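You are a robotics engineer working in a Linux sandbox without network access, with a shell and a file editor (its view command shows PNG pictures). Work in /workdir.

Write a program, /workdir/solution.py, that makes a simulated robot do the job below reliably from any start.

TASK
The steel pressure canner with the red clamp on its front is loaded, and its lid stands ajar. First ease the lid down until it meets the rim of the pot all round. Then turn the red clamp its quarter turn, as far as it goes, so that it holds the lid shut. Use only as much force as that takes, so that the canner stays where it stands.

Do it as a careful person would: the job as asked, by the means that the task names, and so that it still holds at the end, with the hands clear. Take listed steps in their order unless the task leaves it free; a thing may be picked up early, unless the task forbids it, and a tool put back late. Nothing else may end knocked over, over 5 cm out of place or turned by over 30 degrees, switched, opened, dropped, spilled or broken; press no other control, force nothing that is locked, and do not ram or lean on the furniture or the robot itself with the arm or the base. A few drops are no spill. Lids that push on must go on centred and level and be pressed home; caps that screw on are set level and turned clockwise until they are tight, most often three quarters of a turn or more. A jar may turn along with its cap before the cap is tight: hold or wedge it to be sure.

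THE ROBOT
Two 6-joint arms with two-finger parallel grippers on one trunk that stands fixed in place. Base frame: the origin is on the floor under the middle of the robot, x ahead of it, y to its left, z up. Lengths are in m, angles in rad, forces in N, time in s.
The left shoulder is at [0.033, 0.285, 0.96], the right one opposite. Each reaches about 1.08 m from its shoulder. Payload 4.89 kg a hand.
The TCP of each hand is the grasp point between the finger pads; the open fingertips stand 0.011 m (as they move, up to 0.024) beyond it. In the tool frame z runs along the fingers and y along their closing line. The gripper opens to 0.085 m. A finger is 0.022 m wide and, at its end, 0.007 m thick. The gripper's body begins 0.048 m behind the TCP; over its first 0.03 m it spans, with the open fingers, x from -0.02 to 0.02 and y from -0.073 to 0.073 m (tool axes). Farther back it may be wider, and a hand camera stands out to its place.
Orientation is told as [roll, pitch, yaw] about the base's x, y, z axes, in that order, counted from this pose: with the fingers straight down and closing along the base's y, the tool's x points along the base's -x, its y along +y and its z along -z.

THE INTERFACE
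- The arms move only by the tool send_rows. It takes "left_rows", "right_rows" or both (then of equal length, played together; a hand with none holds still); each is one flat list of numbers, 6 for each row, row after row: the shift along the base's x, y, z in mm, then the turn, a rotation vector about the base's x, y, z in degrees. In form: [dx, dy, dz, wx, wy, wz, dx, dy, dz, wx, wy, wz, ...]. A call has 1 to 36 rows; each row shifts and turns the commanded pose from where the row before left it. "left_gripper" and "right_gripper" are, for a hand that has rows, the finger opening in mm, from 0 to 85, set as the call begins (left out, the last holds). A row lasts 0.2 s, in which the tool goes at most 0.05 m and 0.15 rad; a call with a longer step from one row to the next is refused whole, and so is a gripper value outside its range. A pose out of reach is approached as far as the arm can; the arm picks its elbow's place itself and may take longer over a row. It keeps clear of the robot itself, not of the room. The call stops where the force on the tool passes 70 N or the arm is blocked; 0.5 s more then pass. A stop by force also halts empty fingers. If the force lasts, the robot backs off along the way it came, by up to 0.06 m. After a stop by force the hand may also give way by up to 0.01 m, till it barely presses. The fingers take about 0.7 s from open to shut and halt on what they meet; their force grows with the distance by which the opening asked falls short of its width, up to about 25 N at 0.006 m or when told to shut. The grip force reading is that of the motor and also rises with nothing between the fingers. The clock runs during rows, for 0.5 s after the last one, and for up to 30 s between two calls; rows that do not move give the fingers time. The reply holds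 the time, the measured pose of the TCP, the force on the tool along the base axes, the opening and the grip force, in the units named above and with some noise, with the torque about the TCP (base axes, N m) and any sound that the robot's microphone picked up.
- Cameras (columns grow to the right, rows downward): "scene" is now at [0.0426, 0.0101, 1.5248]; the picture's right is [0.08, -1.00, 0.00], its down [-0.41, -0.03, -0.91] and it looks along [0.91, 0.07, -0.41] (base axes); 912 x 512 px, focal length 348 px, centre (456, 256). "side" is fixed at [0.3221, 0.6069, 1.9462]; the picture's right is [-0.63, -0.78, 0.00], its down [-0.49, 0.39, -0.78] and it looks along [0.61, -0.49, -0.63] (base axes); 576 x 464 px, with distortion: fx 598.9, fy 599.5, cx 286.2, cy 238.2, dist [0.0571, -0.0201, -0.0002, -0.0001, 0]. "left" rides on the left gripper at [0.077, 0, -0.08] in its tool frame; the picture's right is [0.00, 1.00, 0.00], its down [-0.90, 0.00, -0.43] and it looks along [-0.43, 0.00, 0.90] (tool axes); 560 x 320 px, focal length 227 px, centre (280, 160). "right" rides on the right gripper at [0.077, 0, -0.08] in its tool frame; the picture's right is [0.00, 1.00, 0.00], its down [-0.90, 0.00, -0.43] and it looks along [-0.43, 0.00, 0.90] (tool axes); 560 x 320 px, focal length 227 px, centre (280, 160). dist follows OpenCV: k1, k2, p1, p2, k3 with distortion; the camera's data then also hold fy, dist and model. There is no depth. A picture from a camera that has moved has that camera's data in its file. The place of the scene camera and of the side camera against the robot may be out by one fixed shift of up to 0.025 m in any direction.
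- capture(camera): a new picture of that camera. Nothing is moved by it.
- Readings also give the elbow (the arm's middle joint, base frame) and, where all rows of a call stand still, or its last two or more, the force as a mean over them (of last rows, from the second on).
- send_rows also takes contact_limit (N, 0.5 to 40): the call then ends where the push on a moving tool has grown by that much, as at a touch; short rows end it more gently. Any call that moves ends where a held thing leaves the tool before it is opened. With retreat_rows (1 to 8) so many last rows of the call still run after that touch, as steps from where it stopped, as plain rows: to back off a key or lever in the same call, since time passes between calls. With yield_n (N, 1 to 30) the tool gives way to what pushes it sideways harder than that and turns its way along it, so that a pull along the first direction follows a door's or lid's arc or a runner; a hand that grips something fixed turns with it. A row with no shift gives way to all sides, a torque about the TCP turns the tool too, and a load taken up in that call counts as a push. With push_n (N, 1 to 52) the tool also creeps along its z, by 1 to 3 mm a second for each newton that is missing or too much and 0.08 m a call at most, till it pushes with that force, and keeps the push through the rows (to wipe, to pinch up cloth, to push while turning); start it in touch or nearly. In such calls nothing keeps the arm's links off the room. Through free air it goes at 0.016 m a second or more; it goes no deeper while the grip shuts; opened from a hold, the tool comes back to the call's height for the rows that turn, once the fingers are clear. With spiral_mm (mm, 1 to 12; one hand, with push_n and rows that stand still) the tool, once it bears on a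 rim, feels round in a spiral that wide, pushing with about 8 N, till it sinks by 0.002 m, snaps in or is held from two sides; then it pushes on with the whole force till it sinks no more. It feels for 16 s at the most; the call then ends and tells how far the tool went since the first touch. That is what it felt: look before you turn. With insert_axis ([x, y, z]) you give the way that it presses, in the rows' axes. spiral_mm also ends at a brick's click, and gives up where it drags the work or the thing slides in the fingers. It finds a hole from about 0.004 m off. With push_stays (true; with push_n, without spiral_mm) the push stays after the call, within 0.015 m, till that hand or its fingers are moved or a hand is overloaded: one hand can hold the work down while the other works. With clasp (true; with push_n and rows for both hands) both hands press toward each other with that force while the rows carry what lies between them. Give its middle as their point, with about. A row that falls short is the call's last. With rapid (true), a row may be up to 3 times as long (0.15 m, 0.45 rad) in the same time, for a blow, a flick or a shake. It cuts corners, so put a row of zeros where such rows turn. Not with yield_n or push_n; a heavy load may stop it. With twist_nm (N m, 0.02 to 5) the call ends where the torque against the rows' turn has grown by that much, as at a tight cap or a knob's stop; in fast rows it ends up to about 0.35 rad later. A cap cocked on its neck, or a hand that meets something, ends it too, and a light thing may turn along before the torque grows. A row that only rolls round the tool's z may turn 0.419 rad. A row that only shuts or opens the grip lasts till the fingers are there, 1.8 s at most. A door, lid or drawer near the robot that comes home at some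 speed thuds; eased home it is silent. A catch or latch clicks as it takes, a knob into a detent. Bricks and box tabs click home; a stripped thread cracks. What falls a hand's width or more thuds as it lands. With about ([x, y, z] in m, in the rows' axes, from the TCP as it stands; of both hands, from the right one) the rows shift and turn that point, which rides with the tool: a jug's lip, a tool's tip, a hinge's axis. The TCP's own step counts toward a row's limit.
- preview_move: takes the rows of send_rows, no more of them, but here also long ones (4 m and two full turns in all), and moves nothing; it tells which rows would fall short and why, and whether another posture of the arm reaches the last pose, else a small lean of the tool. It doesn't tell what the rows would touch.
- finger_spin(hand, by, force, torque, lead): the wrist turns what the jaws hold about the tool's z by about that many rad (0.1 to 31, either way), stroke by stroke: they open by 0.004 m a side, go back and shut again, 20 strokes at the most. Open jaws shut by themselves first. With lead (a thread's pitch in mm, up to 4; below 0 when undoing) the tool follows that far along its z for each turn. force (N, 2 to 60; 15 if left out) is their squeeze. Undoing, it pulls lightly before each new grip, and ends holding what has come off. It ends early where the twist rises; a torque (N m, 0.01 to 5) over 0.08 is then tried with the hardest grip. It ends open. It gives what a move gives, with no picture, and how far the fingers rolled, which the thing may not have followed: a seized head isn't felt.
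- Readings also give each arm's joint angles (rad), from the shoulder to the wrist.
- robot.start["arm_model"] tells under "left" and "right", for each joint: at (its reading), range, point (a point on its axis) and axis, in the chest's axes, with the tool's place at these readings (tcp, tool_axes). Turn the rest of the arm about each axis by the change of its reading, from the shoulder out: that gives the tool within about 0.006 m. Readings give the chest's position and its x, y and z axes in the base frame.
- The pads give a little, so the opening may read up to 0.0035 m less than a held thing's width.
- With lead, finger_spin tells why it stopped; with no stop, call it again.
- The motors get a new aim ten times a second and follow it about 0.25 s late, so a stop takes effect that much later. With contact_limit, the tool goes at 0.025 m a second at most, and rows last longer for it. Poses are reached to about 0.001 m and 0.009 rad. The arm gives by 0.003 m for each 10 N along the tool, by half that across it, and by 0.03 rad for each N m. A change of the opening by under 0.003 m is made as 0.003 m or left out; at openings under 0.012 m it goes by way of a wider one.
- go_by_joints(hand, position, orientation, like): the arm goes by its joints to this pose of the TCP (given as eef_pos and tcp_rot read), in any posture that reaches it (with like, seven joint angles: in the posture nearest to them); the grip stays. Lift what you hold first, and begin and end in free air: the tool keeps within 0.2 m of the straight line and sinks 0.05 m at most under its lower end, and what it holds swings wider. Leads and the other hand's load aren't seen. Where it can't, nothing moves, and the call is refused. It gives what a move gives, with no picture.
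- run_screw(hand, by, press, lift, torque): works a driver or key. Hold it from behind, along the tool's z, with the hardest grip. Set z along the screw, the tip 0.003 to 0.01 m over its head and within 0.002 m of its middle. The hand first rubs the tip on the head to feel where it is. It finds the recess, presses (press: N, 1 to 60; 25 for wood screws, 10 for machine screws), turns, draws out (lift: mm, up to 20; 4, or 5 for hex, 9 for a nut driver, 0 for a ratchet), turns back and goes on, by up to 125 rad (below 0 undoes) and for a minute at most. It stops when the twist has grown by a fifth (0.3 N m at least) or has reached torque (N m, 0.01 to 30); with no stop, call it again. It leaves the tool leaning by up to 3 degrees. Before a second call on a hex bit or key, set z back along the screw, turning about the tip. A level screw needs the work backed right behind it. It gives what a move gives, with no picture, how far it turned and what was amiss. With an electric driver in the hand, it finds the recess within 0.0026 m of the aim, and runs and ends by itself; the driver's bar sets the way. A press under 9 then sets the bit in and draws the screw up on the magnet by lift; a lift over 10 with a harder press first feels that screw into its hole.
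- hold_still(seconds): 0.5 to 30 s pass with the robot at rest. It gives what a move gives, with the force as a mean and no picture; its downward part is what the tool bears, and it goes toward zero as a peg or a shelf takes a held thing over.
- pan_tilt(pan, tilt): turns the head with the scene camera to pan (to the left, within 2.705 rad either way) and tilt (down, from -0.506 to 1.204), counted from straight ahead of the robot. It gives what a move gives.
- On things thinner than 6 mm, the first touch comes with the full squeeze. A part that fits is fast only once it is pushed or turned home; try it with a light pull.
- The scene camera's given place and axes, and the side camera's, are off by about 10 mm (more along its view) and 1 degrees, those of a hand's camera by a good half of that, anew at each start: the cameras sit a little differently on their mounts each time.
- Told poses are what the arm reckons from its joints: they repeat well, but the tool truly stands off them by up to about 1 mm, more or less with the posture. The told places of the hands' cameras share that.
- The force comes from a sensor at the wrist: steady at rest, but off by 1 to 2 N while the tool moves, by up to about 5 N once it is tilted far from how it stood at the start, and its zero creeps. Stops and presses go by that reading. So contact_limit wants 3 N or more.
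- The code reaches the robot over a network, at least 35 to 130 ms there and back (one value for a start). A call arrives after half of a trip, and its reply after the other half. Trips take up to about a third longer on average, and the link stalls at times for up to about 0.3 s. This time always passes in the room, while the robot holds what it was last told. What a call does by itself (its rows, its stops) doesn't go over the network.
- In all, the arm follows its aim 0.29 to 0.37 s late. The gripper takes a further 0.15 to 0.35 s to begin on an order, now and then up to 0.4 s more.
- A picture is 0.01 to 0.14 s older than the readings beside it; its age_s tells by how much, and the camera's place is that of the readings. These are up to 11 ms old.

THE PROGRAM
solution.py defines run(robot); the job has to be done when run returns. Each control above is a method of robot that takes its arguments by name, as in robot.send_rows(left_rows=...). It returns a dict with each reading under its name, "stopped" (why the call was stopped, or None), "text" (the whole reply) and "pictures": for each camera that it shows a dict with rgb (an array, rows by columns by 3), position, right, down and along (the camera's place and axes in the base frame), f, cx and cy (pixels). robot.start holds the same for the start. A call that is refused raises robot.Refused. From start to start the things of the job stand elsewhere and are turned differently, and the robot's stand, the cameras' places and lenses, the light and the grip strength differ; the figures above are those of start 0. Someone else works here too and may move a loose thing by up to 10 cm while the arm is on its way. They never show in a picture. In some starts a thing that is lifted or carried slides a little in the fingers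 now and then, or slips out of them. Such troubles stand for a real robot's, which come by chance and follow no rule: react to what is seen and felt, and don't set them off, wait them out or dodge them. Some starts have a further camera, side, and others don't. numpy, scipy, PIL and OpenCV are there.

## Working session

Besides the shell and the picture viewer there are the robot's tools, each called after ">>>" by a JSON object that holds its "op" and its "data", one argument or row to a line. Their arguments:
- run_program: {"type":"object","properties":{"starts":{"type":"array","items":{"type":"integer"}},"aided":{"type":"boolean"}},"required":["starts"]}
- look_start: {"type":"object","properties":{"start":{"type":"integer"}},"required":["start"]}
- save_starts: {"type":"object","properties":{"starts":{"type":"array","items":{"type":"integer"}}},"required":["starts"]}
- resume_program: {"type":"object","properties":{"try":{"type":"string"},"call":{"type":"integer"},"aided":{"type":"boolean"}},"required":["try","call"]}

Start 0 reads:
clock: 0.0
left_eef_pos: [0.3109, 0.2329, 1.5032]
left_tcp_rot: [0.003, 0.0, 0.0]
left_wrist_force: [0.0, 0.0, 0.0]
left_wrist_torque: [0.0, 0.0, 0.0]
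left_gripper_width: 0.0851
left_grasp_force: 0.1
left_joint angles: [0.201, 0.075, 0.0, 0.323, 0.396, 1.574, 0.201]
left_elbow: [0.0902, 0.4071, 1.3841]
right_eef_pos: [0.5127, -0.2819, 1.2299]
right_tcp_rot: [0.0, 0.0, 0.0]
right_wrist_force: [0.0, 0.0, 0.0]
right_wrist_torque: [0.0, 0.0, 0.0]
right_gripper_width: 0.0851
right_grasp_force: 0.1
right_joint angles: [0.009, -0.066, 0.0, 1.412, 1.346, 1.571, 0.009]
right_elbow: [0.0319, -0.4129, 1.3839]
chest position: [0.0001, -0.0, 0.9599]
chest axes: [[1.0, 0.0, 0.0], [0.0, 1.0, 0.0], [0.0, 0.0, 1.0]]
head pan, tilt: [0.079, 0.419]
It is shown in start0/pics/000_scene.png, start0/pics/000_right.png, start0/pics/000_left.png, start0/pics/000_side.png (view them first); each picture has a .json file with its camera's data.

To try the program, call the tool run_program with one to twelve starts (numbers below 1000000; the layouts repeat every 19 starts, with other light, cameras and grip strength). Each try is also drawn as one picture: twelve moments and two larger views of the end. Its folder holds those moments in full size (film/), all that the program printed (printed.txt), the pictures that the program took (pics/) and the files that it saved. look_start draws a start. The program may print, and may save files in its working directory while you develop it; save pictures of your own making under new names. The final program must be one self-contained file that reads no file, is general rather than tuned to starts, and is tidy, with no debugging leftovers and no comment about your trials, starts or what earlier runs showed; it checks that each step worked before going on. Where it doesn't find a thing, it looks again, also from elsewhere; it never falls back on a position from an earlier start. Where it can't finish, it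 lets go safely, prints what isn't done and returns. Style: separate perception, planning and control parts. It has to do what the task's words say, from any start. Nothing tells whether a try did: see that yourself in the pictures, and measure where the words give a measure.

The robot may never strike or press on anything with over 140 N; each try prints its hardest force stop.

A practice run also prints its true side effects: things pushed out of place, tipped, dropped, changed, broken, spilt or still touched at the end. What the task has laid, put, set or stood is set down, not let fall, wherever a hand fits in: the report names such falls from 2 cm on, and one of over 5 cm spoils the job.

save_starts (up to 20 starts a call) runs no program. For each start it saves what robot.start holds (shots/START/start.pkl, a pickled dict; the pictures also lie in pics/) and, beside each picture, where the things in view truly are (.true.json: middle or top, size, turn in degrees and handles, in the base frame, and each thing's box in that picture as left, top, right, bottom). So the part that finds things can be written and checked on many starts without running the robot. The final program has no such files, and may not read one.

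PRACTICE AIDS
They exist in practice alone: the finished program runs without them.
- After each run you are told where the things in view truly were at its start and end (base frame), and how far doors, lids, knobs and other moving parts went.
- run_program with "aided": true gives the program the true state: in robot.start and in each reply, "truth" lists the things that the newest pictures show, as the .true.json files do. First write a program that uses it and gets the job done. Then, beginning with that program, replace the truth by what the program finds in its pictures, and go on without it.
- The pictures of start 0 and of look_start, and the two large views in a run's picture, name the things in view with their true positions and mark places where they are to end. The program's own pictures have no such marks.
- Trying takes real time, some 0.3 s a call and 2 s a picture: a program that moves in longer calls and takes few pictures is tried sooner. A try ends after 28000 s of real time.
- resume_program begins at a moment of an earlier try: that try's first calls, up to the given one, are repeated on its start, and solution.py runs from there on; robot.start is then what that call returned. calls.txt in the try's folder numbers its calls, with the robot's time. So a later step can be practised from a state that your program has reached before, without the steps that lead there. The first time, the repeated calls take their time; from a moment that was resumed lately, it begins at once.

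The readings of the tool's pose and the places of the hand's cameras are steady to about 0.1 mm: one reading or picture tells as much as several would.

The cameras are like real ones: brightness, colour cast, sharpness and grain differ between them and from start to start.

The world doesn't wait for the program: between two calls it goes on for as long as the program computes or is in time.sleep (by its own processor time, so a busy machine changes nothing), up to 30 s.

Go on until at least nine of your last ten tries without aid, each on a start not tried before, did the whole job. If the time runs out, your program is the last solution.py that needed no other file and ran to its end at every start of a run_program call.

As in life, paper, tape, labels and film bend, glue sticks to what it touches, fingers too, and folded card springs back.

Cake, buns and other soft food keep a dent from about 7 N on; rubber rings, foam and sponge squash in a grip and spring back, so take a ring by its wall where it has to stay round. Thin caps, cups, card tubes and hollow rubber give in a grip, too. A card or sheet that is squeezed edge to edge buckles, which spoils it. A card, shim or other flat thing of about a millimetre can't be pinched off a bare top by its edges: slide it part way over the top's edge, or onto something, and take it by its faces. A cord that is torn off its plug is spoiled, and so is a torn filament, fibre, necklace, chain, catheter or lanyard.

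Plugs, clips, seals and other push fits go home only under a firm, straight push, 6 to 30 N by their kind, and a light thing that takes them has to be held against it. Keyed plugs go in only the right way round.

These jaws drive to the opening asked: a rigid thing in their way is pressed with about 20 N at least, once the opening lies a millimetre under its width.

```bash
cd /workdir; ls -laR . | head -60; for f in start0/pics/*.json; do echo $f; cat $f; echo; done; nproc; free -g; python3 -c "import sys, numpy, scipy, cv2, PIL; print(sys.version, numpy.__version__, scipy.__version__, cv2.__version__, PIL.__version__)"
```

```text
.:
total 16
drwxr-xr-x  4 agent agent 4096 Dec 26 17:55 .
drwxr-xr-x 22 root  root  4096 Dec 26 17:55 ..
drwxr-xr-x  2 agent agent 4096 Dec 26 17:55 pics
drwxr-xr-x  3 agent agent 4096 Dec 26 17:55 start0

./pics:
total 8
drwxr-xr-x 2 agent agent 4096 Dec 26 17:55 .
drwxr-xr-x 4 agent agent 4096 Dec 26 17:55 ..

./start0:
total 12
drwxr-xr-x 3 agent agent 4096 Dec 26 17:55 .
drwxr-xr-x 4 agent agent 4096 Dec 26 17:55 ..
drwxr-xr-x 2 agent agent 4096 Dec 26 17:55 pics

./start0/pics:
total 1460
drwxr-xr-x 2 agent agent   4096 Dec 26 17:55 .
drwxr-xr-x 3 agent agent   4096 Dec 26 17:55 ..
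-rw-r--r-- 1 agent agent    195 Jan  1  1970 000_left.json
-rw-r--r-- 1 agent agent 253184 Jan  1  1970 000_left.png
-rw-r--r-- 1 agent agent    191 Jan  1  1970 000_right.json
-rw-r--r-- 1 agent agent 210119 Jan  1  1970 000_right.png
-rw-r--r-- 1 agent agent    198 Jan  1  1970 000_scene.json
-rw-r--r-- 1 agent agent 616714 Jan  1  1970 000_scene.png
-rw-r--r-- 1 agent agent    279 Jan  1  1970 000_side.json
-rw-r--r-- 1 agent agent 381761 Jan  1  1970 000_side.png
start0/pics/000_left.json
{"position": [0.2341, 0.2324, 1.583], "right": [-0.0008, 1.0, 0.0025], "down": [0.9025, -0.0004, 0.4307], "along": [0.4307, 0.0026, -0.9025], "f": 227.4, "cx": 280.0, "cy": 160.0, "age_s": 0.025}
start0/pics/000_right.json
{"position": [0.4354, -0.2825, 1.3099], "right": [-0.0009, 1.0, -0.0004], "down": [0.9024, 0.001, 0.431], "along": [0.431, 0.0, -0.9024], "f": 227.4, "cx": 280.0, "cy": 160.0, "age_s": 0.024}
start0/pics/000_scene.json
{"position": [0.0426, 0.0101, 1.5248], "right": [0.0781, -0.9969, 0.0], "down": [-0.4061, -0.0318, -0.9133], "along": [0.9105, 0.0713, -0.4074], "f": 347.9, "cx": 456.0, "cy": 256.0, "age_s": 0.031}
start0/pics/000_side.json
{"position": [0.3221, 0.6069, 1.9462], "right": [-0.6271, -0.7789, 0.0], "down": [-0.4888, 0.3935, -0.7786], "along": [0.6065, -0.4883, -0.6275], "f": 598.9, "cx": 286.2, "cy": 238.2, "fy": 599.5, "dist": [0.0571, -0.0201, -0.0002, -0.0001, 0], "model": "radial", "age_s": 0.019}
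2
               total        used        free      shared  buff/cache   available
Mem:               3           0           3           0           0           3
Swap:              0           0           0
3.13.15 (main, Aug  5 2026, 12:25:43) [GCC 15.3.0] 2.3.5 1.16.1 4.12.0 12.3.0
```

View /workdir/start0/pics/000_scene.png

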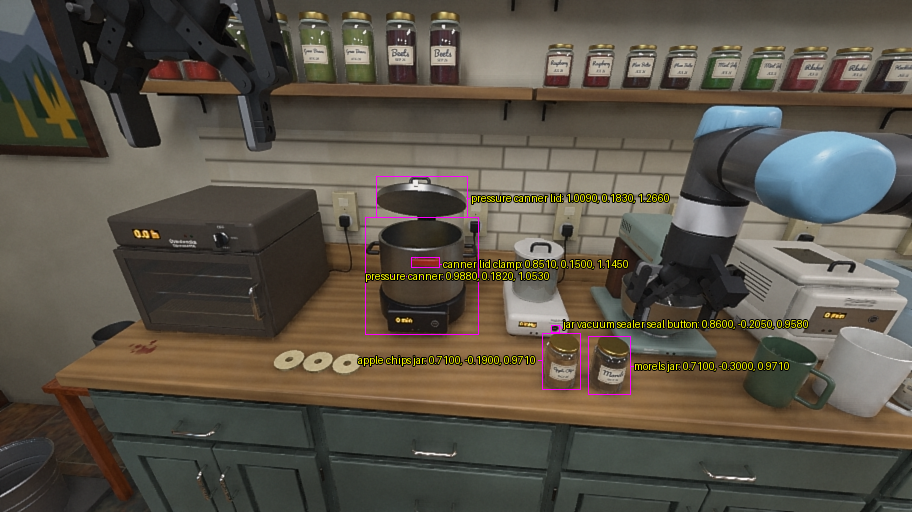

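View /workdir/start0/pics/000_right.png

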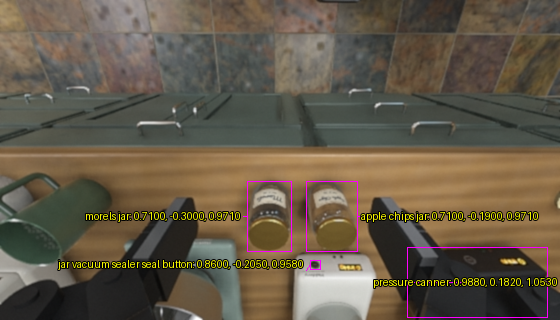

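View /workdir/start0/pics/000_left.png

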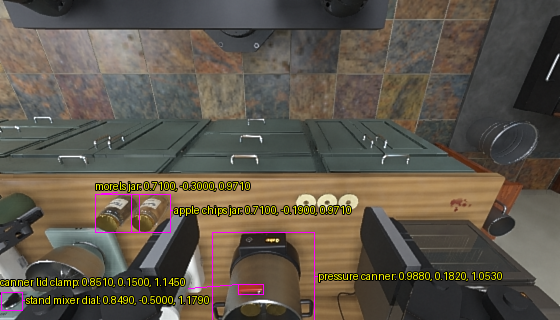

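View /workdir/start0/pics/000_side.png

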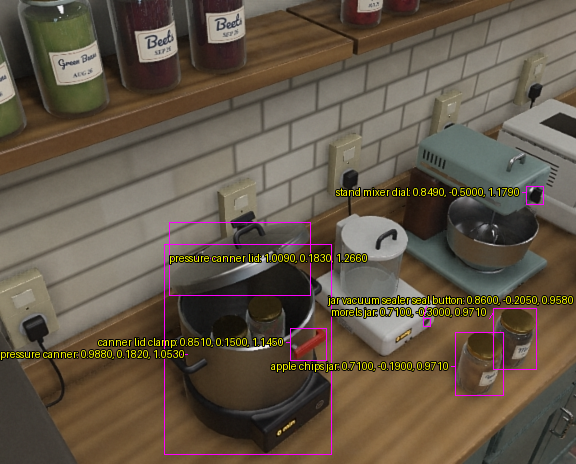

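>>> {"op": "save_starts", "data": {
  "starts": [0,1,2,3,4,5,6,7,8,9,10,11,12,13,14,15,16,17,18,19]
}}

```text
shots/0: start.pkl, pics/000_scene.true.json, pics/000_right.true.json, pics/000_left.true.json, pics/000_side.true.json
shots/1: start.pkl, pics/000_scene.true.json, pics/000_right.true.json, pics/000_left.true.json, pics/000_side.true.json
shots/2: start.pkl, pics/000_scene.true.json, pics/000_right.true.json, pics/000_left.true.json, pics/000_side.true.json
shots/3: start.pkl, pics/000_scene.true.json, pics/000_right.true.json, pics/000_left.true.json, pics/000_side.true.json
shots/4: start.pkl, pics/000_scene.true.json, pics/000_right.true.json, pics/000_left.true.json, pics/000_side.true.json
shots/5: start.pkl, pics/000_scene.true.json, pics/000_right.true.json, pics/000_left.true.json, pics/000_side.true.json
shots/6: start.pkl, pics/000_scene.true.json, pics/000_right.true.json, pics/000_left.true.json, pics/000_side.true.json
shots/7: start.pkl, pics/000_scene.true.json, pics/000_right.true.json, pics/000_left.true.json, pics/000_side.true.json
shots/8: start.pkl, pics/000_scene.true.json, pics/000_right.true.json, pics/000_left.true.json, pics/000_side.true.json
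shots/9: start.pkl, pics/000_scene.true.json, pics/000_right.true.json, pics/000_left.true.json, pics/000_side.true.json
shots/10: start.pkl, pics/000_scene.true.json, pics/000_right.true.json, pics/000_left.true.json, pics/000_side.true.json
shots/11: start.pkl, pics/000_scene.true.json, pics/000_right.true.json, pics/000_left.true.json, pics/000_side.true.json
shots/12: start.pkl, pics/000_scene.true.json, pics/000_right.true.json, pics/000_left.true.json, pics/000_side.true.json
shots/13: start.pkl, pics/000_scene.true.json, pics/000_right.true.json, pics/000_left.true.json, pics/000_side.true.json
shots/14: start.pkl, pics/000_scene.true.json, pics/000_right.true.json, pics/000_left.true.json, pics/000_side.true.json
shots/15: start.pkl, pics/000_scene.true.json, pics/000_right.true.json, pics/000_left.true.json, pics/000_side.true.json
shots/16: start.pkl, pics/000_scene.true.json, pics/000_right.true.json, pics/000_left.true.json, pics/000_side.true.json
shots/17: start.pkl, pics/000_scene.true.json, pics/000_right.true.json, pics/000_left.true.json, pics/000_side.true.json
shots/18: start.pkl, pics/000_scene.true.json, pics/000_right.true.json, pics/000_left.true.json, pics/000_side.true.json
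shots/19: start.pkl, pics/000_scene.true.json, pics/000_right.true.json, pics/000_left.true.json, pics/000_side.true.json
```

```bash
cd /workdir; ls shots/0 shots/0/pics; cat shots/0/pics/000_scene.true.json; echo; python3 -c "
import pickle
s=pickle.load(open('shots/0/start.pkl','rb'))
for k,v in s.items():
    if k=='pictures':
        for c,p in v.items(): print(c,{a:(b if a!='rgb' else b.shape) for a,b in p.items()})
    else: print(k,':',v)
"
```

```text
shots/0:
pics
start.pkl

shots/0/pics:
000_left.json
000_left.png
000_left.true.json
000_right.json
000_right.png
000_right.true.json
000_scene.json
000_scene.png
000_scene.true.json
000_side.json
000_side.png
000_side.true.json
{"time_s": 0.0, "things": [{"name": "pressure canner lid", "centre": [1.009, 0.183, 1.266], "handles": [[0.982, 0.182, 1.333]], "moves": "turns", "axis": [-0.04, 1.0, 0.0], "pivot": [1.131, 0.188, 1.195], "now": 33.1, "shut_open": [0.0, 100.0], "box": [376, 176, 467, 217]}, {"name": "canner lid clamp", "centre": [0.851, 0.15, 1.145], "handles": [[0.847, 0.139, 1.145]], "moves": "turns", "axis": [1.0, 0.04, 0.0], "pivot": [0.851, 0.176, 1.145], "now": 90.0, "shut_open": [0.0, 90.0], "box": [411, 257, 439, 267]}, {"name": "pressure canner", "centre": [0.988, 0.182, 1.053], "size": [0.337, 0.293, 0.279], "yaw": -88.0, "tilt": 0, "foot_top_z": [0.914, 1.193], "handles": [[0.984, 0.339, 1.12], [0.998, 0.025, 1.12]], "box": [365, 217, 478, 334]}, {"name": "morels jar", "centre": [0.71, -0.3, 0.971], "size": [0.076, 0.076, 0.115], "yaw": -90.0, "tilt": 0, "foot_top_z": [0.914, 1.029], "box": [588, 336, 630, 394]}, {"name": "apple chips jar", "centre": [0.71, -0.19, 0.971], "size": [0.076, 0.076, 0.115], "yaw": -90.0, "tilt": 0, "foot_top_z": [0.914, 1.029], "box": [542, 333, 580, 389]}, {"name":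 "stand mixer dial", "centre": [0.849, -0.5, 1.179], "handles": [[0.841, -0.5, 1.179]], "moves": "turns", "axis": [1.0, 0.0, 0.0], "pivot": [0.86, -0.5, 1.179], "now": 0.0, "shut_open": [0.0, 180.0]}, {"name": "jar vacuum sealer seal button", "centre": [0.86, -0.205, 0.958], "handles": [[0.859, -0.205, 0.958]], "moves": "slides", "axis": [1.0, 0.0, 0.0], "now": -0.0, "shut_open": [0.0, 0.002], "box": [551, 325, 559, 332]}]}
stopped : None
text : clock: 0.0
left_eef_pos: [0.3109, 0.2329, 1.5032]
left_tcp_rot: [0.003, 0.0, 0.0]
left_wrist_force: [0.0, 0.0, 0.0]
left_wrist_torque: [0.0, 0.0, 0.0]
left_gripper_width: 0.0851
left_grasp_force: 0.1
left_joint angles: [0.201, 0.075, 0.0, 0.323, 0.396, 1.574, 0.201]
left_elbow: [0.0902, 0.4071, 1.3841]
right_eef_pos: [0.5127, -0.2819, 1.2299]
right_tcp_rot: [0.0, 0.0, 0.0]
right_wrist_force: [0.0, 0.0, 0.0]
right_wrist_torque: [0.0, 0.0, 0.0]
right_gripper_width: 0.0851
right_grasp_force: 0.1
right_joint angles: [0.009, -0.066, 0.0, 1.412, 1.346, 1.571, 0.009]
right_elbow: [0.0319, -0.4129, 1.3839]
chest position: [0.0001, -0.0, 0.9599]
chest axes: [[1.0, 0.0, 0.0], [0.0, 1.0, 0.0], [0.0, 0.0, 1.0]]
head pan, tilt: [0.079, 0.419]
clock : 0.0
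left_eef_pos : [0.3109, 0.2329, 1.5032]
left_tcp_rot : [0.003, 0.0, 0.0]
left_wrist_force : [0.0, 0.0, 0.0]
left_wrist_torque : [0.0, 0.0, 0.0]
left_gripper_width : 0.0851
left_grasp_force : 0.1
left_joint angles : [0.201, 0.075, 0.0, 0.323, 0.396, 1.574, 0.201]
left_elbow : [0.0902, 0.4071, 1.3841]
right_eef_pos : [0.5127, -0.2819, 1.2299]
right_tcp_rot : [0.0, 0.0, 0.0]
right_wrist_force : [0.0, 0.0, 0.0]
right_wrist_torque : [0.0, 0.0, 0.0]
right_gripper_width : 0.0851
right_grasp_force : 0.1
right_joint angles : [0.009, -0.066, 0.0, 1.412, 1.346, 1.571, 0.009]
right_elbow : [0.0319, -0.4129, 1.3839]
chest position : [0.0001, -0.0, 0.9599]
chest axes : [[1.0, 0.0, 0.0], [0.0, 1.0, 0.0], [0.0, 0.0, 1.0]]
head pan, tilt : [0.079, 0.419]
scene {'position': array([0.0426, 0.0101, 1.5248]), 'right': array([ 0.0781, -0.9969,  0.    ]), 'down': array([-0.4061, -0.0318, -0.9133]), 'along': array([ 0.9105,  0.0713, -0.4074]), 'f': 347.9, 'cx': 456.0, 'cy': 256.0, 'age_s': 0.031, 'rgb': (512, 912, 3)}
right {'position': array([ 0.4354, -0.2825,  1.3099]), 'right': array([-9.e-04,  1.e+00, -4.e-04]), 'down': array([0.9024, 0.001 , 0.431 ]), 'along': array([ 0.431 ,  0.    , -0.9024]), 'f': 227.4, 'cx': 280.0, 'cy': 160.0, 'age_s': 0.024, 'rgb': (320, 560, 3)}
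left {'position': array([0.2341, 0.2324, 1.583 ]), 'right': array([-8.0e-04,  1.0e+00,  2.5e-03]), 'down': array([ 9.025e-01, -4.000e-04,  4.307e-01]), 'along': array([ 0.4307,  0.0026, -0.9025]), 'f': 227.4, 'cx': 280.0, 'cy': 160.0, 'age_s': 0.025, 'rgb': (320, 560, 3)}
side {'position': array([0.3221, 0.6069, 1.9462]), 'right': array([-0.6271, -0.7789,  0.    ]), 'down': array([-0.4888,  0.3935, -0.7786]), 'along': array([ 0.6065, -0.4883, -0.6275]), 'f': 598.9, 'cx': 286.2, 'cy': 238.2, 'fy': 599.5, 'dist': array([ 0.0571, -0.0201, -0.0002, -0.0001,  0.    ]), 'model': 'radial', 'age_s': 0.019, 'rgb': (464, 576, 3)}
arm_model : {'left': {'at': [0.20036, 0.07453, 0.0, 0.32254, 0.39654, 1.57411, 0.20036], 'range': [[-2.96706, 2.96706], [-1.65806, 1.95477], [0.0, 0.0], [0.03491, 2.86234], [-1.15192, 4.76475], [-2.96706, 2.96706], [-3.05433, 3.05433]], 'point': [[0.06, 0.42, 0.0], [0.0325, 0.2848, 0.0], [0.0325, 0.2848, 0.0], [0.0896, 0.4068, 0.4238], [0.2382, 0.3767, 0.7853], [0.2129, 0.2522, 0.7853], [0.3109, 0.2327, 0.6853]], 'axis': [[0.0, 0.0, -1.0], [0.199, 0.98, 0.0], [0.0, 0.0, 0.0], [0.199, 0.98, 0.0], [-0.199, -0.98, 0.0], [0.98, -0.199, -0.0004], [-0.0003, -0.0034, 1.0]], 'slides': [False, False, False, False, False, False, False], 'tcp': [0.311, 0.2331, 0.5432], 'tool_axes': [[-1.0, -0.0001, -0.0003], [-0.0001, 1.0, 0.0034], [0.0003, 0.0034, -1.0]]}, 'right': {'at': [0.00873, -0.06632, 0.0, 1.4118, 1.34565, 1.5708, 0.00855], 'range': [[-2.96706, 2.96706], [-1.65806, 1.95477], [0.0, 0.0], [0.03491, 2.86234], [-1.15192, 4.76475], [-2.96706, 2.96706], [-3.05433, 3.05433]], 'point': [[0.06, -0.42, 0.0], [0.0588, -0.282, 0.0], [0.0588, -0.282, 0.0], [0.0318, -0.4132, 0.4241], [0.4138, -0.4099, 0.5117], [0.4127, -0.2829, 0.5117], [0.5128, -0.2821, 0.4117]], 'axis':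 [[0.0, 0.0, 1.0], [-0.0087, 1.0, 0.0], [0.0, 0.0, 0.0], [-0.0087, 1.0, 0.0], [0.0087, -1.0, 0.0], [-1.0, -0.0087, -0.0002], [0.0002, 0.0001, -1.0]], 'slides': [False, False, False, False, False, False, False], 'tcp': [0.5128, -0.2821, 0.2696], 'tool_axes': [[-1.0, -0.0001, -0.0002], [-0.0001, 1.0, 0.0001], [0.0002, 0.0001, -1.0]]}}
```

```bash
cd /workdir; cat > summ.py <<'E'
import pickle, json, glob, numpy as np
from PIL import Image
ims=[]
for i in range(20):
    s=pickle.load(open(f'shots/{i}/start.pkl','rb'))
    th={}
    for f in glob.glob(f'shots/{i}/pics/*.true.json'):
        for t in json.load(open(f))['things']: th[t['name']]=t
    print(i, 'L',s['left_eef_pos'],'R',s['right_eef_pos'],'chest',s['chest position'],s['head pan, tilt'], 'side' in s, 'f',s['scene']['f'], s['scene']['rgb'].shape, s['left']['f'], s['left']['rgb'].shape)
    for n in ['pressure canner','pressure canner lid','canner lid clamp']:
        t=dict(th[n]); t.pop('name'); t.pop('box',None); t.pop('moves',None)
        print('    ',n,t)
    print('    ',[ (n,th[n]['centre']) for n in th if 'canner' not in n])
E
python3 summ.py
```

```text
Traceback (most recent call last):
  File "/workdir/summ.py", line 9, in <module>
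    print(i, 'L',s['left_eef_pos'],'R',s['right_eef_pos'],'chest',s['chest position'],s['head pan, tilt'], 'side' in s, 'f',s['scene']['f'], s['scene']['rgb'].shape, s['left']['f'], s['left']['rgb'].shape)
                                                                                                                            ~^^^^^^^^^
KeyError: 'scene'
```

```bash
cd /workdir; mkdir -p tmp; python3 -c "
import pickle, numpy as np, cv2
ims=[]
for i in range(20):
    s=pickle.load(open(f'shots/{i}/start.pkl','rb'))
    im=cv2.resize(s['scene']['rgb'],(640,360),interpolation=cv2.INTER_AREA)
    cv2.putText(im,str(i),(5,25),0,0.9,(255,255,0),2)
    ims.append(im)
for k in range(2):
    sub=ims[k*10:k*10+10]+[np.zeros_like(ims[0])]*2
    m=np.vstack([np.hstack(sub[r*3:r*3+3]) for r in range(4)])
    cv2.imwrite(f'tmp/mont{k}.png',m[...,::-1])
"
```

```text
Traceback (most recent call last):
  File "<string>", line 6, in <module>
    im=cv2.resize(s['scene']['rgb'],(640,360),interpolation=cv2.INTER_AREA)
                  ~^^^^^^^^^
KeyError: 'scene'
```

```bash
cd /workdir; sed -i "s/'side' in s,/'side' in s['pictures'],/; s/s\['scene'\]/s['pictures']['scene']/g; s/s\['left'\]/s['pictures']['left']/g" summ.py; python3 summ.py; python3 -c "
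import pickle, numpy as np, cv2
ims=[]
for i in range(20):
    s=pickle.load(open(f'shots/{i}/start.pkl','rb'))
    im=cv2.resize(s['pictures']['scene']['rgb'],(640,360),interpolation=cv2.INTER_AREA)
    cv2.putText(im,str(i),(5,25),0,0.9,(255,255,0),2)
    ims.append(im)
for k in range(2):
    sub=ims[k*10:k*10+10]+[np.zeros_like(ims[0])]*2
    m=np.vstack([np.hstack(sub[r*3:r*3+3]) for r in range(4)])
    cv2.imwrite(f'tmp/mont{k}.png',m[...,::-1])
"
```

```text
0 L [0.3109, 0.2329, 1.5032] R [0.5127, -0.2819, 1.2299] chest [0.0001, -0.0, 0.9599] [0.079, 0.419] True f 347.9 (512, 912, 3) 227.4 (320, 560, 3)
     pressure canner {'centre': [0.988, 0.182, 1.053], 'size': [0.337, 0.293, 0.279], 'yaw': -88.0, 'tilt': 0, 'foot_top_z': [0.914, 1.193], 'handles': [[0.984, 0.339, 1.12], [0.998, 0.025, 1.12]]}
     pressure canner lid {'centre': [1.009, 0.183, 1.266], 'handles': [[0.982, 0.182, 1.333]], 'axis': [-0.04, 1.0, 0.0], 'pivot': [1.131, 0.188, 1.195], 'now': 33.1, 'shut_open': [0.0, 100.0]}
     canner lid clamp {'centre': [0.851, 0.15, 1.145], 'handles': [[0.847, 0.139, 1.145]], 'axis': [1.0, 0.04, 0.0], 'pivot': [0.851, 0.176, 1.145], 'now': 90.0, 'shut_open': [0.0, 90.0]}
     [('morels jar', [0.71, -0.3, 0.971]), ('apple chips jar', [0.71, -0.19, 0.971]), ('stand mixer dial', [0.849, -0.5, 1.179]), ('jar vacuum sealer seal button', [0.86, -0.205, 0.958])]
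1 L [0.3095, 0.2345, 1.5032] R [0.512, -0.282, 1.2291] chest [-0.0001, -0.0002, 0.96] [0.257, 0.487] True f 409.1 (512, 912, 3) 227.4 (320, 560, 3)
     pressure canner {'centre': [0.973, 0.204, 1.053], 'size': [0.337, 0.293, 0.279], 'yaw': -95.0, 'tilt': 0, 'foot_top_z': [0.914, 1.193], 'handles': [[0.991, 0.36, 1.12], [0.961, 0.048, 1.12]]}
     pressure canner lid {'centre': [0.994, 0.202, 1.266], 'handles': [[0.968, 0.205, 1.333]], 'axis': [0.09, 1.0, 0.0], 'pivot': [1.115, 0.191, 1.195], 'now': 33.1, 'shut_open': [0.0, 100.0]}
     canner lid clamp {'centre': [0.833, 0.191, 1.145], 'handles': [[0.827, 0.181, 1.145]], 'axis': [1.0, -0.09, 0.0], 'pivot': [0.837, 0.217, 1.145], 'now': 90.0, 'shut_open': [0.0, 90.0]}
     [('morels jar', [0.71, -0.3, 0.971]), ('apple chips jar', [0.71, -0.19, 0.971]), ('stand mixer dial', [0.849, -0.5, 1.179]), ('jar vacuum sealer seal button', [0.86, -0.205, 0.958])]
2 L [0.3129, 0.2298, 1.5024] R [0.5131, -0.2819, 1.2294] chest [0.0001, -0.0001, 0.96] [0.258, 0.513] True f 359.6 (512, 912, 3) 227.4 (320, 560, 3)
     pressure canner {'centre': [0.976, 0.14, 1.053], 'size': [0.337, 0.293, 0.279], 'yaw': -90.0, 'tilt': 0, 'foot_top_z': [0.914, 1.193], 'handles': [[0.98, 0.297, 1.12], [0.98, -0.017, 1.12]]}
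     pressure canner lid {'centre': [1.001, 0.14, 1.27], 'handles': [[0.976, 0.14, 1.338]], 'axis': [0.0, 1.0, 0.0], 'pivot': [1.12, 0.14, 1.195], 'now': 35.0, 'shut_open': [0.0, 100.0]}
     canner lid clamp {'centre': [0.839, 0.114, 1.145], 'handles': [[0.834, 0.103, 1.145]], 'axis': [1.0, 0.0, 0.0], 'pivot': [0.84, 0.14, 1.145], 'now': 90.0, 'shut_open': [0.0, 90.0]}
     [('apple chips jar', [0.71, -0.24, 0.971]), ('morels jar', [0.71, -0.35, 0.971]), ('stand mixer dial', [0.849, -0.55, 1.179]), ('jar vacuum sealer seal button', [0.86, -0.255, 0.958])]
3 L [0.3196, 0.22, 1.5023] R [0.5128, -0.2816, 1.2293] chest [-0.0001, 0.0003, 0.9602] [0.113, 0.438] True f 331.9 (512, 912, 3) 227.4 (320, 560, 3)
     pressure canner {'centre': [0.976, 0.14, 1.053], 'size': [0.337, 0.293, 0.279], 'yaw': -90.0, 'tilt': 0, 'foot_top_z': [0.914, 1.193], 'handles': [[0.98, 0.297, 1.12], [0.98, -0.017, 1.12]]}
     pressure canner lid {'centre': [1.001, 0.14, 1.27], 'handles': [[0.976, 0.14, 1.338]], 'axis': [0.0, 1.0, 0.0], 'pivot': [1.12, 0.14, 1.195], 'now': 35.0, 'shut_open': [0.0, 100.0]}
     canner lid clamp {'centre': [0.839, 0.114, 1.145], 'handles': [[0.834, 0.103, 1.145]], 'axis': [1.0, 0.0, 0.0], 'pivot': [0.84, 0.14, 1.145], 'now': 90.0, 'shut_open': [0.0, 90.0]}
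     [('apple chips jar', [0.71, -0.24, 0.971]), ('morels jar', [0.71, -0.35, 0.971]), ('stand mixer dial', [0.849, -0.55, 1.179]), ('jar vacuum sealer seal button', [0.86, -0.255, 0.958])]
4 L [0.3361, 0.1937, 1.5019] R [0.5127, -0.2822, 1.2296] chest [0.0002, -0.0, 0.96] [0.309, 0.489] True f 376.8 (512, 912, 3) 227.4 (320, 560, 3)
     pressure canner {'centre': [0.976, 0.14, 1.053], 'size': [0.337, 0.293, 0.279], 'yaw': -90.0, 'tilt': 0, 'foot_top_z': [0.914, 1.193], 'handles': [[0.98, 0.297, 1.12], [0.98, -0.017, 1.12]]}
     pressure canner lid {'centre': [1.001, 0.14, 1.27], 'handles': [[0.976, 0.14, 1.338]], 'axis': [0.0, 1.0, 0.0], 'pivot': [1.12, 0.14, 1.195], 'now': 35.0, 'shut_open': [0.0, 100.0]}
     canner lid clamp {'centre': [0.839, 0.114, 1.145], 'handles': [[0.834, 0.103, 1.145]], 'axis': [1.0, 0.0, 0.0], 'pivot': [0.84, 0.14, 1.145], 'now': 90.0, 'shut_open': [0.0, 90.0]}
     [('apple chips jar', [0.71, -0.24, 0.971]), ('morels jar', [0.71, -0.35, 0.971]), ('stand mixer dial', [0.849, -0.55, 1.179]), ('jar vacuum sealer seal button', [0.86, -0.255, 0.958])]
5 L [0.5125, 0.2819, 1.2293] R [0.513, -0.2815, 1.2291] chest [-0.0001, -0.0002, 0.96] [0.119, 0.283] True f 333.3 (512, 912, 3) 227.4 (320, 560, 3)
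     pressure canner {'centre': [0.976, 0.14, 1.053], 'size': [0.337, 0.293, 0.279], 'yaw': -90.0, 'tilt': 0, 'foot_top_z': [0.914, 1.193], 'handles': [[0.98, 0.297, 1.12], [0.98, -0.017, 1.12]]}
     pressure canner lid {'centre': [1.001, 0.14, 1.27], 'handles': [[0.976, 0.14, 1.338]], 'axis': [0.0, 1.0, 0.0], 'pivot': [1.12, 0.14, 1.195], 'now': 35.0, 'shut_open': [0.0, 100.0]}
     canner lid clamp {'centre': [0.839, 0.114, 1.145], 'handles': [[0.834, 0.103, 1.145]], 'axis': [1.0, 0.0, 0.0], 'pivot': [0.84, 0.14, 1.145], 'now': 90.0, 'shut_open': [0.0, 90.0]}
     [('apple chips jar', [0.71, -0.24, 0.971]), ('morels jar', [0.71, -0.35, 0.971]), ('apple ring', [0.71, 0.43, 0.918]), ('dehydrator dial', [0.789, 0.59, 1.21]), ('stand mixer dial', [0.849, -0.55, 1.179]), ('jar vacuum sealer seal button', [0.86, -0.255, 0.958])]
6 L [0.3224, 0.2156, 1.5021] R [0.5125, -0.2819, 1.2295] chest [0.0002, -0.0, 0.9601] [0.122, 0.513] True f 306.9 (512, 912, 3) 227.4 (320, 560, 3)
     pressure canner {'centre': [0.976, 0.14, 1.053], 'size': [0.337, 0.293, 0.279], 'yaw': -90.0, 'tilt': 0, 'foot_top_z': [0.914, 1.193], 'handles': [[0.98, 0.297, 1.12], [0.98, -0.017, 1.12]]}
     pressure canner lid {'centre': [1.001, 0.14, 1.27], 'handles': [[0.976, 0.14, 1.338]], 'axis': [0.0, 1.0, 0.0], 'pivot': [1.12, 0.14, 1.195], 'now': 35.0, 'shut_open': [0.0, 100.0]}
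     canner lid clamp {'centre': [0.839, 0.114, 1.145], 'handles': [[0.834, 0.103, 1.145]], 'axis': [1.0, 0.0, 0.0], 'pivot': [0.84, 0.14, 1.145], 'now': 90.0, 'shut_open': [0.0, 90.0]}
     [('apple chips jar', [0.71, -0.24, 0.971]), ('morels jar', [0.71, -0.35, 0.971]), ('stand mixer dial', [0.849, -0.55, 1.179]), ('jar vacuum sealer seal button', [0.86, -0.255, 0.958])]
7 L [0.5125, 0.2821, 1.2292] R [0.5128, -0.2818, 1.2299] chest [-0.0001, -0.0001, 0.96] [0.431, 0.323] True f 367.5 (512, 912, 3) 227.4 (320, 560, 3)
     pressure canner {'centre': [0.976, 0.14, 1.053], 'size': [0.337, 0.293, 0.279], 'yaw': -90.0, 'tilt': 0, 'foot_top_z': [0.914, 1.193], 'handles': [[0.98, 0.297, 1.12], [0.98, -0.017, 1.12]]}
     pressure canner lid {'centre': [1.001, 0.14, 1.27], 'handles': [[0.976, 0.14, 1.338]], 'axis': [0.0, 1.0, 0.0], 'pivot': [1.12, 0.14, 1.195], 'now': 35.0, 'shut_open': [0.0, 100.0]}
     canner lid clamp {'centre': [0.839, 0.114, 1.145], 'handles': [[0.834, 0.103, 1.145]], 'axis': [1.0, 0.0, 0.0], 'pivot': [0.84, 0.14, 1.145], 'now': 90.0, 'shut_open': [0.0, 90.0]}
     [('apple chips jar', [0.71, -0.24, 0.971]), ('morels jar', [0.71, -0.35, 0.971]), ('apple ring', [0.71, 0.43, 0.918]), ('dehydrator dial', [0.789, 0.59, 1.21]), ('stand mixer dial', [0.849, -0.55, 1.179]), ('jar vacuum sealer seal button', [0.86, -0.255, 0.958])]
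8 L [0.3176, 0.2224, 1.5028] R [0.5125, -0.282, 1.2294] chest [0.0001, 0.0, 0.9599] [0.042, 0.407] True f 424.4 (512, 912, 3) 227.4 (320, 560, 3)
     pressure canner {'centre': [0.976, 0.14, 1.053], 'size': [0.337, 0.293, 0.279], 'yaw': -90.0, 'tilt': 0, 'foot_top_z': [0.914, 1.193], 'handles': [[0.98, 0.297, 1.12], [0.98, -0.017, 1.12]]}
     pressure canner lid {'centre': [1.001, 0.14, 1.27], 'handles': [[0.976, 0.14, 1.338]], 'axis': [0.0, 1.0, 0.0], 'pivot': [1.12, 0.14, 1.195], 'now': 35.0, 'shut_open': [0.0, 100.0]}
     canner lid clamp {'centre': [0.839, 0.114, 1.145], 'handles': [[0.834, 0.103, 1.145]], 'axis': [1.0, 0.0, 0.0], 'pivot': [0.84, 0.14, 1.145], 'now': 90.0, 'shut_open': [0.0, 90.0]}
     [('apple chips jar', [0.71, -0.24, 0.971]), ('morels jar', [0.71, -0.35, 0.971]), ('stand mixer dial', [0.849, -0.55, 1.179]), ('jar vacuum sealer seal button', [0.86, -0.255, 0.958])]
9 L [0.3311, 0.2024, 1.5019] R [0.5124, -0.2816, 1.2289] chest [-0.0001, -0.0, 0.96] [0.227, 0.311] True f 380.5 (512, 912, 3) 227.4 (320, 560, 3)
     pressure canner {'centre': [0.976, 0.14, 1.053], 'size': [0.337, 0.293, 0.279], 'yaw': -90.0, 'tilt': 0, 'foot_top_z': [0.914, 1.193], 'handles': [[0.98, 0.297, 1.12], [0.98, -0.017, 1.12]]}
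     pressure canner lid {'centre': [1.001, 0.14, 1.27], 'handles': [[0.976, 0.14, 1.338]], 'axis': [0.0, 1.0, 0.0], 'pivot': [1.12, 0.14, 1.195], 'now': 35.0, 'shut_open': [0.0, 100.0]}
     canner lid clamp {'centre': [0.839, 0.114, 1.145], 'handles': [[0.834, 0.103, 1.145]], 'axis': [1.0, 0.0, 0.0], 'pivot': [0.84, 0.14, 1.145], 'now': 90.0, 'shut_open': [0.0, 90.0]}
     [('apple chips jar', [0.71, -0.24, 0.971]), ('morels jar', [0.71, -0.35, 0.971]), ('stand mixer dial', [0.849, -0.55, 1.179]), ('jar vacuum sealer seal button', [0.86, -0.255, 0.958])]
10 L [0.3183, 0.2204, 1.5022] R [0.5126, -0.2827, 1.2296] chest [0.0, -0.0002, 0.9601] [-0.021, 0.372] True f 337.0 (512, 912, 3) 227.4 (320, 560, 3)
     pressure canner {'centre': [0.976, 0.14, 1.053], 'size': [0.337, 0.293, 0.279], 'yaw': -90.0, 'tilt': 0, 'foot_top_z': [0.914, 1.193], 'handles': [[0.98, 0.297, 1.12], [0.98, -0.017, 1.12]]}
     pressure canner lid {'centre': [1.001, 0.14, 1.27], 'handles': [[0.976, 0.14, 1.338]], 'axis': [0.0, 1.0, 0.0], 'pivot': [1.12, 0.14, 1.195], 'now': 35.0, 'shut_open': [0.0, 100.0]}
     canner lid clamp {'centre': [0.839, 0.114, 1.145], 'handles': [[0.834, 0.103, 1.145]], 'axis': [1.0, 0.0, 0.0], 'pivot': [0.84, 0.14, 1.145], 'now': 90.0, 'shut_open': [0.0, 90.0]}
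     [('apple chips jar', [0.71, -0.24, 0.971]), ('morels jar', [0.71, -0.35, 0.971]), ('stand mixer dial', [0.849, -0.55, 1.179]), ('jar vacuum sealer seal button', [0.86, -0.255, 0.958])]
11 L [0.3359, 0.1939, 1.5015] R [0.5127, -0.282, 1.2294] chest [-0.0002, 0.0001, 0.9601] [0.412, 0.34] True f 329.2 (512, 912, 3) 227.4 (320, 560, 3)
     pressure canner {'centre': [0.976, 0.14, 1.053], 'size': [0.337, 0.293, 0.279], 'yaw': -90.0, 'tilt': 0, 'foot_top_z': [0.914, 1.193], 'handles': [[0.98, 0.297, 1.12], [0.98, -0.017, 1.12]]}
     pressure canner lid {'centre': [1.001, 0.14, 1.27], 'handles': [[0.976, 0.14, 1.338]], 'axis': [0.0, 1.0, 0.0], 'pivot': [1.12, 0.14, 1.195], 'now': 35.0, 'shut_open': [0.0, 100.0]}
     canner lid clamp {'centre': [0.839, 0.114, 1.145], 'handles': [[0.834, 0.103, 1.145]], 'axis': [1.0, 0.0, 0.0], 'pivot': [0.84, 0.14, 1.145], 'now': 90.0, 'shut_open': [0.0, 90.0]}
     [('apple chips jar', [0.71, -0.24, 0.971]), ('morels jar', [0.71, -0.35, 0.971]), ('stand mixer dial', [0.849, -0.55, 1.179]), ('jar vacuum sealer seal button', [0.86, -0.255, 0.958])]
12 L [0.3345, 0.1967, 1.5023] R [0.5127, -0.2812, 1.2293] chest [-0.0001, 0.0, 0.96] [0.401, 0.311] True f 394.6 (512, 912, 3) 227.4 (320, 560, 3)
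     pressure canner {'centre': [0.976, 0.14, 1.053], 'size': [0.337, 0.293, 0.279], 'yaw': -90.0, 'tilt': 0, 'foot_top_z': [0.914, 1.193], 'handles': [[0.98, 0.297, 1.12], [0.98, -0.017, 1.12]]}
     pressure canner lid {'centre': [1.001, 0.14, 1.27], 'handles': [[0.976, 0.14, 1.338]], 'axis': [0.0, 1.0, 0.0], 'pivot': [1.12, 0.14, 1.195], 'now': 35.0, 'shut_open': [0.0, 100.0]}
     canner lid clamp {'centre': [0.839, 0.114, 1.145], 'handles': [[0.834, 0.103, 1.145]], 'axis': [1.0, 0.0, 0.0], 'pivot': [0.84, 0.14, 1.145], 'now': 90.0, 'shut_open': [0.0, 90.0]}
     [('apple chips jar', [0.71, -0.24, 0.971]), ('morels jar', [0.71, -0.35, 0.971]), ('stand mixer dial', [0.849, -0.55, 1.179]), ('jar vacuum sealer seal button', [0.86, -0.255, 0.958])]
13 L [0.5127, 0.2818, 1.2296] R [0.5131, -0.2819, 1.2291] chest [-0.0, -0.0002, 0.9601] [-0.122, 0.564] True f 317.6 (512, 912, 3) 227.4 (320, 560, 3)
     pressure canner {'centre': [0.976, 0.14, 1.053], 'size': [0.337, 0.293, 0.279], 'yaw': -90.0, 'tilt': 0, 'foot_top_z': [0.914, 1.193], 'handles': [[0.98, 0.297, 1.12], [0.98, -0.017, 1.12]]}
     pressure canner lid {'centre': [1.001, 0.14, 1.27], 'handles': [[0.976, 0.14, 1.338]], 'axis': [0.0, 1.0, 0.0], 'pivot': [1.12, 0.14, 1.195], 'now': 35.0, 'shut_open': [0.0, 100.0]}
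     canner lid clamp {'centre': [0.839, 0.114, 1.145], 'handles': [[0.834, 0.103, 1.145]], 'axis': [1.0, 0.0, 0.0], 'pivot': [0.84, 0.14, 1.145], 'now': 90.0, 'shut_open': [0.0, 90.0]}
     [('apple chips jar', [0.71, -0.24, 0.971]), ('morels jar', [0.71, -0.35, 0.971]), ('apple ring', [0.71, 0.43, 0.918]), ('dehydrator dial', [0.789, 0.59, 1.21]), ('stand mixer dial', [0.849, -0.55, 1.179]), ('jar vacuum sealer seal button', [0.86, -0.255, 0.958])]
14 L [0.3279, 0.2072, 1.5022] R [0.5126, -0.2819, 1.2293] chest [0.0002, 0.0002, 0.96] [0.079, 0.271] True f 322.0 (512, 912, 3) 227.4 (320, 560, 3)
     pressure canner {'centre': [0.976, 0.14, 1.053], 'size': [0.337, 0.293, 0.279], 'yaw': -90.0, 'tilt': 0, 'foot_top_z': [0.914, 1.193], 'handles': [[0.98, 0.297, 1.12], [0.98, -0.017, 1.12]]}
     pressure canner lid {'centre': [1.001, 0.14, 1.27], 'handles': [[0.976, 0.14, 1.338]], 'axis': [0.0, 1.0, 0.0], 'pivot': [1.12, 0.14, 1.195], 'now': 35.0, 'shut_open': [0.0, 100.0]}
     canner lid clamp {'centre': [0.839, 0.114, 1.145], 'handles': [[0.834, 0.103, 1.145]], 'axis': [1.0, 0.0, 0.0], 'pivot': [0.84, 0.14, 1.145], 'now': 90.0, 'shut_open': [0.0, 90.0]}
     [('apple chips jar', [0.71, -0.24, 0.971]), ('morels jar', [0.71, -0.35, 0.971]), ('stand mixer dial', [0.849, -0.55, 1.179]), ('jar vacuum sealer seal button', [0.86, -0.255, 0.958])]
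15 L [0.5127, 0.2821, 1.2293] R [0.5128, -0.2822, 1.2293] chest [-0.0002, -0.0002, 0.9602] [0.265, 0.307] True f 416.7 (512, 912, 3) 227.4 (320, 560, 3)
     pressure canner {'centre': [0.976, 0.14, 1.053], 'size': [0.337, 0.293, 0.279], 'yaw': -90.0, 'tilt': 0, 'foot_top_z': [0.914, 1.193], 'handles': [[0.98, 0.297, 1.12], [0.98, -0.017, 1.12]]}
     pressure canner lid {'centre': [1.001, 0.14, 1.27], 'handles': [[0.976, 0.14, 1.338]], 'axis': [0.0, 1.0, 0.0], 'pivot': [1.12, 0.14, 1.195], 'now': 35.0, 'shut_open': [0.0, 100.0]}
     canner lid clamp {'centre': [0.839, 0.114, 1.145], 'handles': [[0.834, 0.103, 1.145]], 'axis': [1.0, 0.0, 0.0], 'pivot': [0.84, 0.14, 1.145], 'now': 90.0, 'shut_open': [0.0, 90.0]}
     [('apple chips jar', [0.71, -0.24, 0.971]), ('morels jar', [0.71, -0.35, 0.971]), ('apple ring', [0.71, 0.43, 0.918]), ('dehydrator dial', [0.789, 0.59, 1.21]), ('jar vacuum sealer seal button', [0.86, -0.255, 0.958])]
16 L [0.3226, 0.2154, 1.5023] R [0.5128, -0.2817, 1.2292] chest [0.0002, -0.0, 0.96] [-0.051, 0.469] True f 323.4 (512, 912, 3) 227.4 (320, 560, 3)
     pressure canner {'centre': [0.976, 0.14, 1.053], 'size': [0.337, 0.293, 0.279], 'yaw': -90.0, 'tilt': 0, 'foot_top_z': [0.914, 1.193], 'handles': [[0.98, 0.297, 1.12], [0.98, -0.017, 1.12]]}
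     pressure canner lid {'centre': [1.001, 0.14, 1.27], 'handles': [[0.976, 0.14, 1.338]], 'axis': [0.0, 1.0, 0.0], 'pivot': [1.12, 0.14, 1.195], 'now': 35.0, 'shut_open': [0.0, 100.0]}
     canner lid clamp {'centre': [0.839, 0.114, 1.145], 'handles': [[0.834, 0.103, 1.145]], 'axis': [1.0, 0.0, 0.0], 'pivot': [0.84, 0.14, 1.145], 'now': 90.0, 'shut_open': [0.0, 90.0]}
     [('apple chips jar', [0.71, -0.24, 0.971]), ('morels jar', [0.71, -0.35, 0.971]), ('stand mixer dial', [0.849, -0.55, 1.179]), ('jar vacuum sealer seal button', [0.86, -0.255, 0.958])]
17 L [0.5128, 0.2823, 1.2298] R [0.5127, -0.2819, 1.2294] chest [-0.0001, -0.0, 0.9601] [0.328, 0.415] True f 397.4 (512, 912, 3) 227.4 (320, 560, 3)
     pressure canner {'centre': [0.976, 0.14, 1.053], 'size': [0.337, 0.293, 0.279], 'yaw': -90.0, 'tilt': 0, 'foot_top_z': [0.914, 1.193], 'handles': [[0.98, 0.297, 1.12], [0.98, -0.017, 1.12]]}
     pressure canner lid {'centre': [1.001, 0.14, 1.27], 'handles': [[0.976, 0.14, 1.338]], 'axis': [0.0, 1.0, 0.0], 'pivot': [1.12, 0.14, 1.195], 'now': 35.0, 'shut_open': [0.0, 100.0]}
     canner lid clamp {'centre': [0.839, 0.114, 1.145], 'handles': [[0.834, 0.103, 1.145]], 'axis': [1.0, 0.0, 0.0], 'pivot': [0.84, 0.14, 1.145], 'now': 90.0, 'shut_open': [0.0, 90.0]}
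     [('apple chips jar', [0.71, -0.24, 0.971]), ('morels jar', [0.71, -0.35, 0.971]), ('apple ring', [0.71, 0.43, 0.918]), ('dehydrator dial', [0.789, 0.59, 1.21]), ('stand mixer dial', [0.849, -0.55, 1.179]), ('jar vacuum sealer seal button', [0.86, -0.255, 0.958])]
18 L [0.3144, 0.2269, 1.5028] R [0.5127, -0.282, 1.2294] chest [0.0, 0.0001, 0.9601] [0.209, 0.356] True f 410.3 (512, 912, 3) 227.4 (320, 560, 3)
     pressure canner {'centre': [0.976, 0.14, 1.053], 'size': [0.337, 0.293, 0.279], 'yaw': -90.0, 'tilt': 0, 'foot_top_z': [0.914, 1.193], 'handles': [[0.98, 0.297, 1.12], [0.98, -0.017, 1.12]]}
     pressure canner lid {'centre': [1.001, 0.14, 1.27], 'handles': [[0.976, 0.14, 1.338]], 'axis': [0.0, 1.0, 0.0], 'pivot': [1.12, 0.14, 1.195], 'now': 35.0, 'shut_open': [0.0, 100.0]}
     canner lid clamp {'centre': [0.839, 0.114, 1.145], 'handles': [[0.834, 0.103, 1.145]], 'axis': [1.0, 0.0, 0.0], 'pivot': [0.84, 0.14, 1.145], 'now': 90.0, 'shut_open': [0.0, 90.0]}
     [('apple chips jar', [0.71, -0.24, 0.971]), ('morels jar', [0.71, -0.35, 0.971]), ('stand mixer dial', [0.849, -0.55, 1.179]), ('jar vacuum sealer seal button', [0.86, -0.255, 0.958])]
19 L [0.301, 0.2445, 1.5032] R [0.5127, -0.2821, 1.2294] chest [-0.0, 0.0, 0.96] [0.293, 0.293] True f 388.1 (512, 912, 3) 227.4 (320, 560, 3)
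     pressure canner {'centre': [0.988, 0.182, 1.053], 'size': [0.337, 0.293, 0.279], 'yaw': -88.0, 'tilt': 0, 'foot_top_z': [0.914, 1.193], 'handles': [[0.984, 0.339, 1.12], [0.998, 0.025, 1.12]]}
     pressure canner lid {'centre': [1.009, 0.183, 1.266], 'handles': [[0.982, 0.182, 1.333]], 'axis': [-0.04, 1.0, 0.0], 'pivot': [1.131, 0.188, 1.195], 'now': 33.1, 'shut_open': [0.0, 100.0]}
     canner lid clamp {'centre': [0.851, 0.15, 1.145], 'handles': [[0.847, 0.139, 1.145]], 'axis': [1.0, 0.04, 0.0], 'pivot': [0.851, 0.176, 1.145], 'now': 90.0, 'shut_open': [0.0, 90.0]}
     [('morels jar', [0.71, -0.3, 0.971]), ('apple chips jar', [0.71, -0.19, 0.971]), ('stand mixer dial', [0.849, -0.5, 1.179]), ('jar vacuum sealer seal button', [0.86, -0.205, 0.958])]
```

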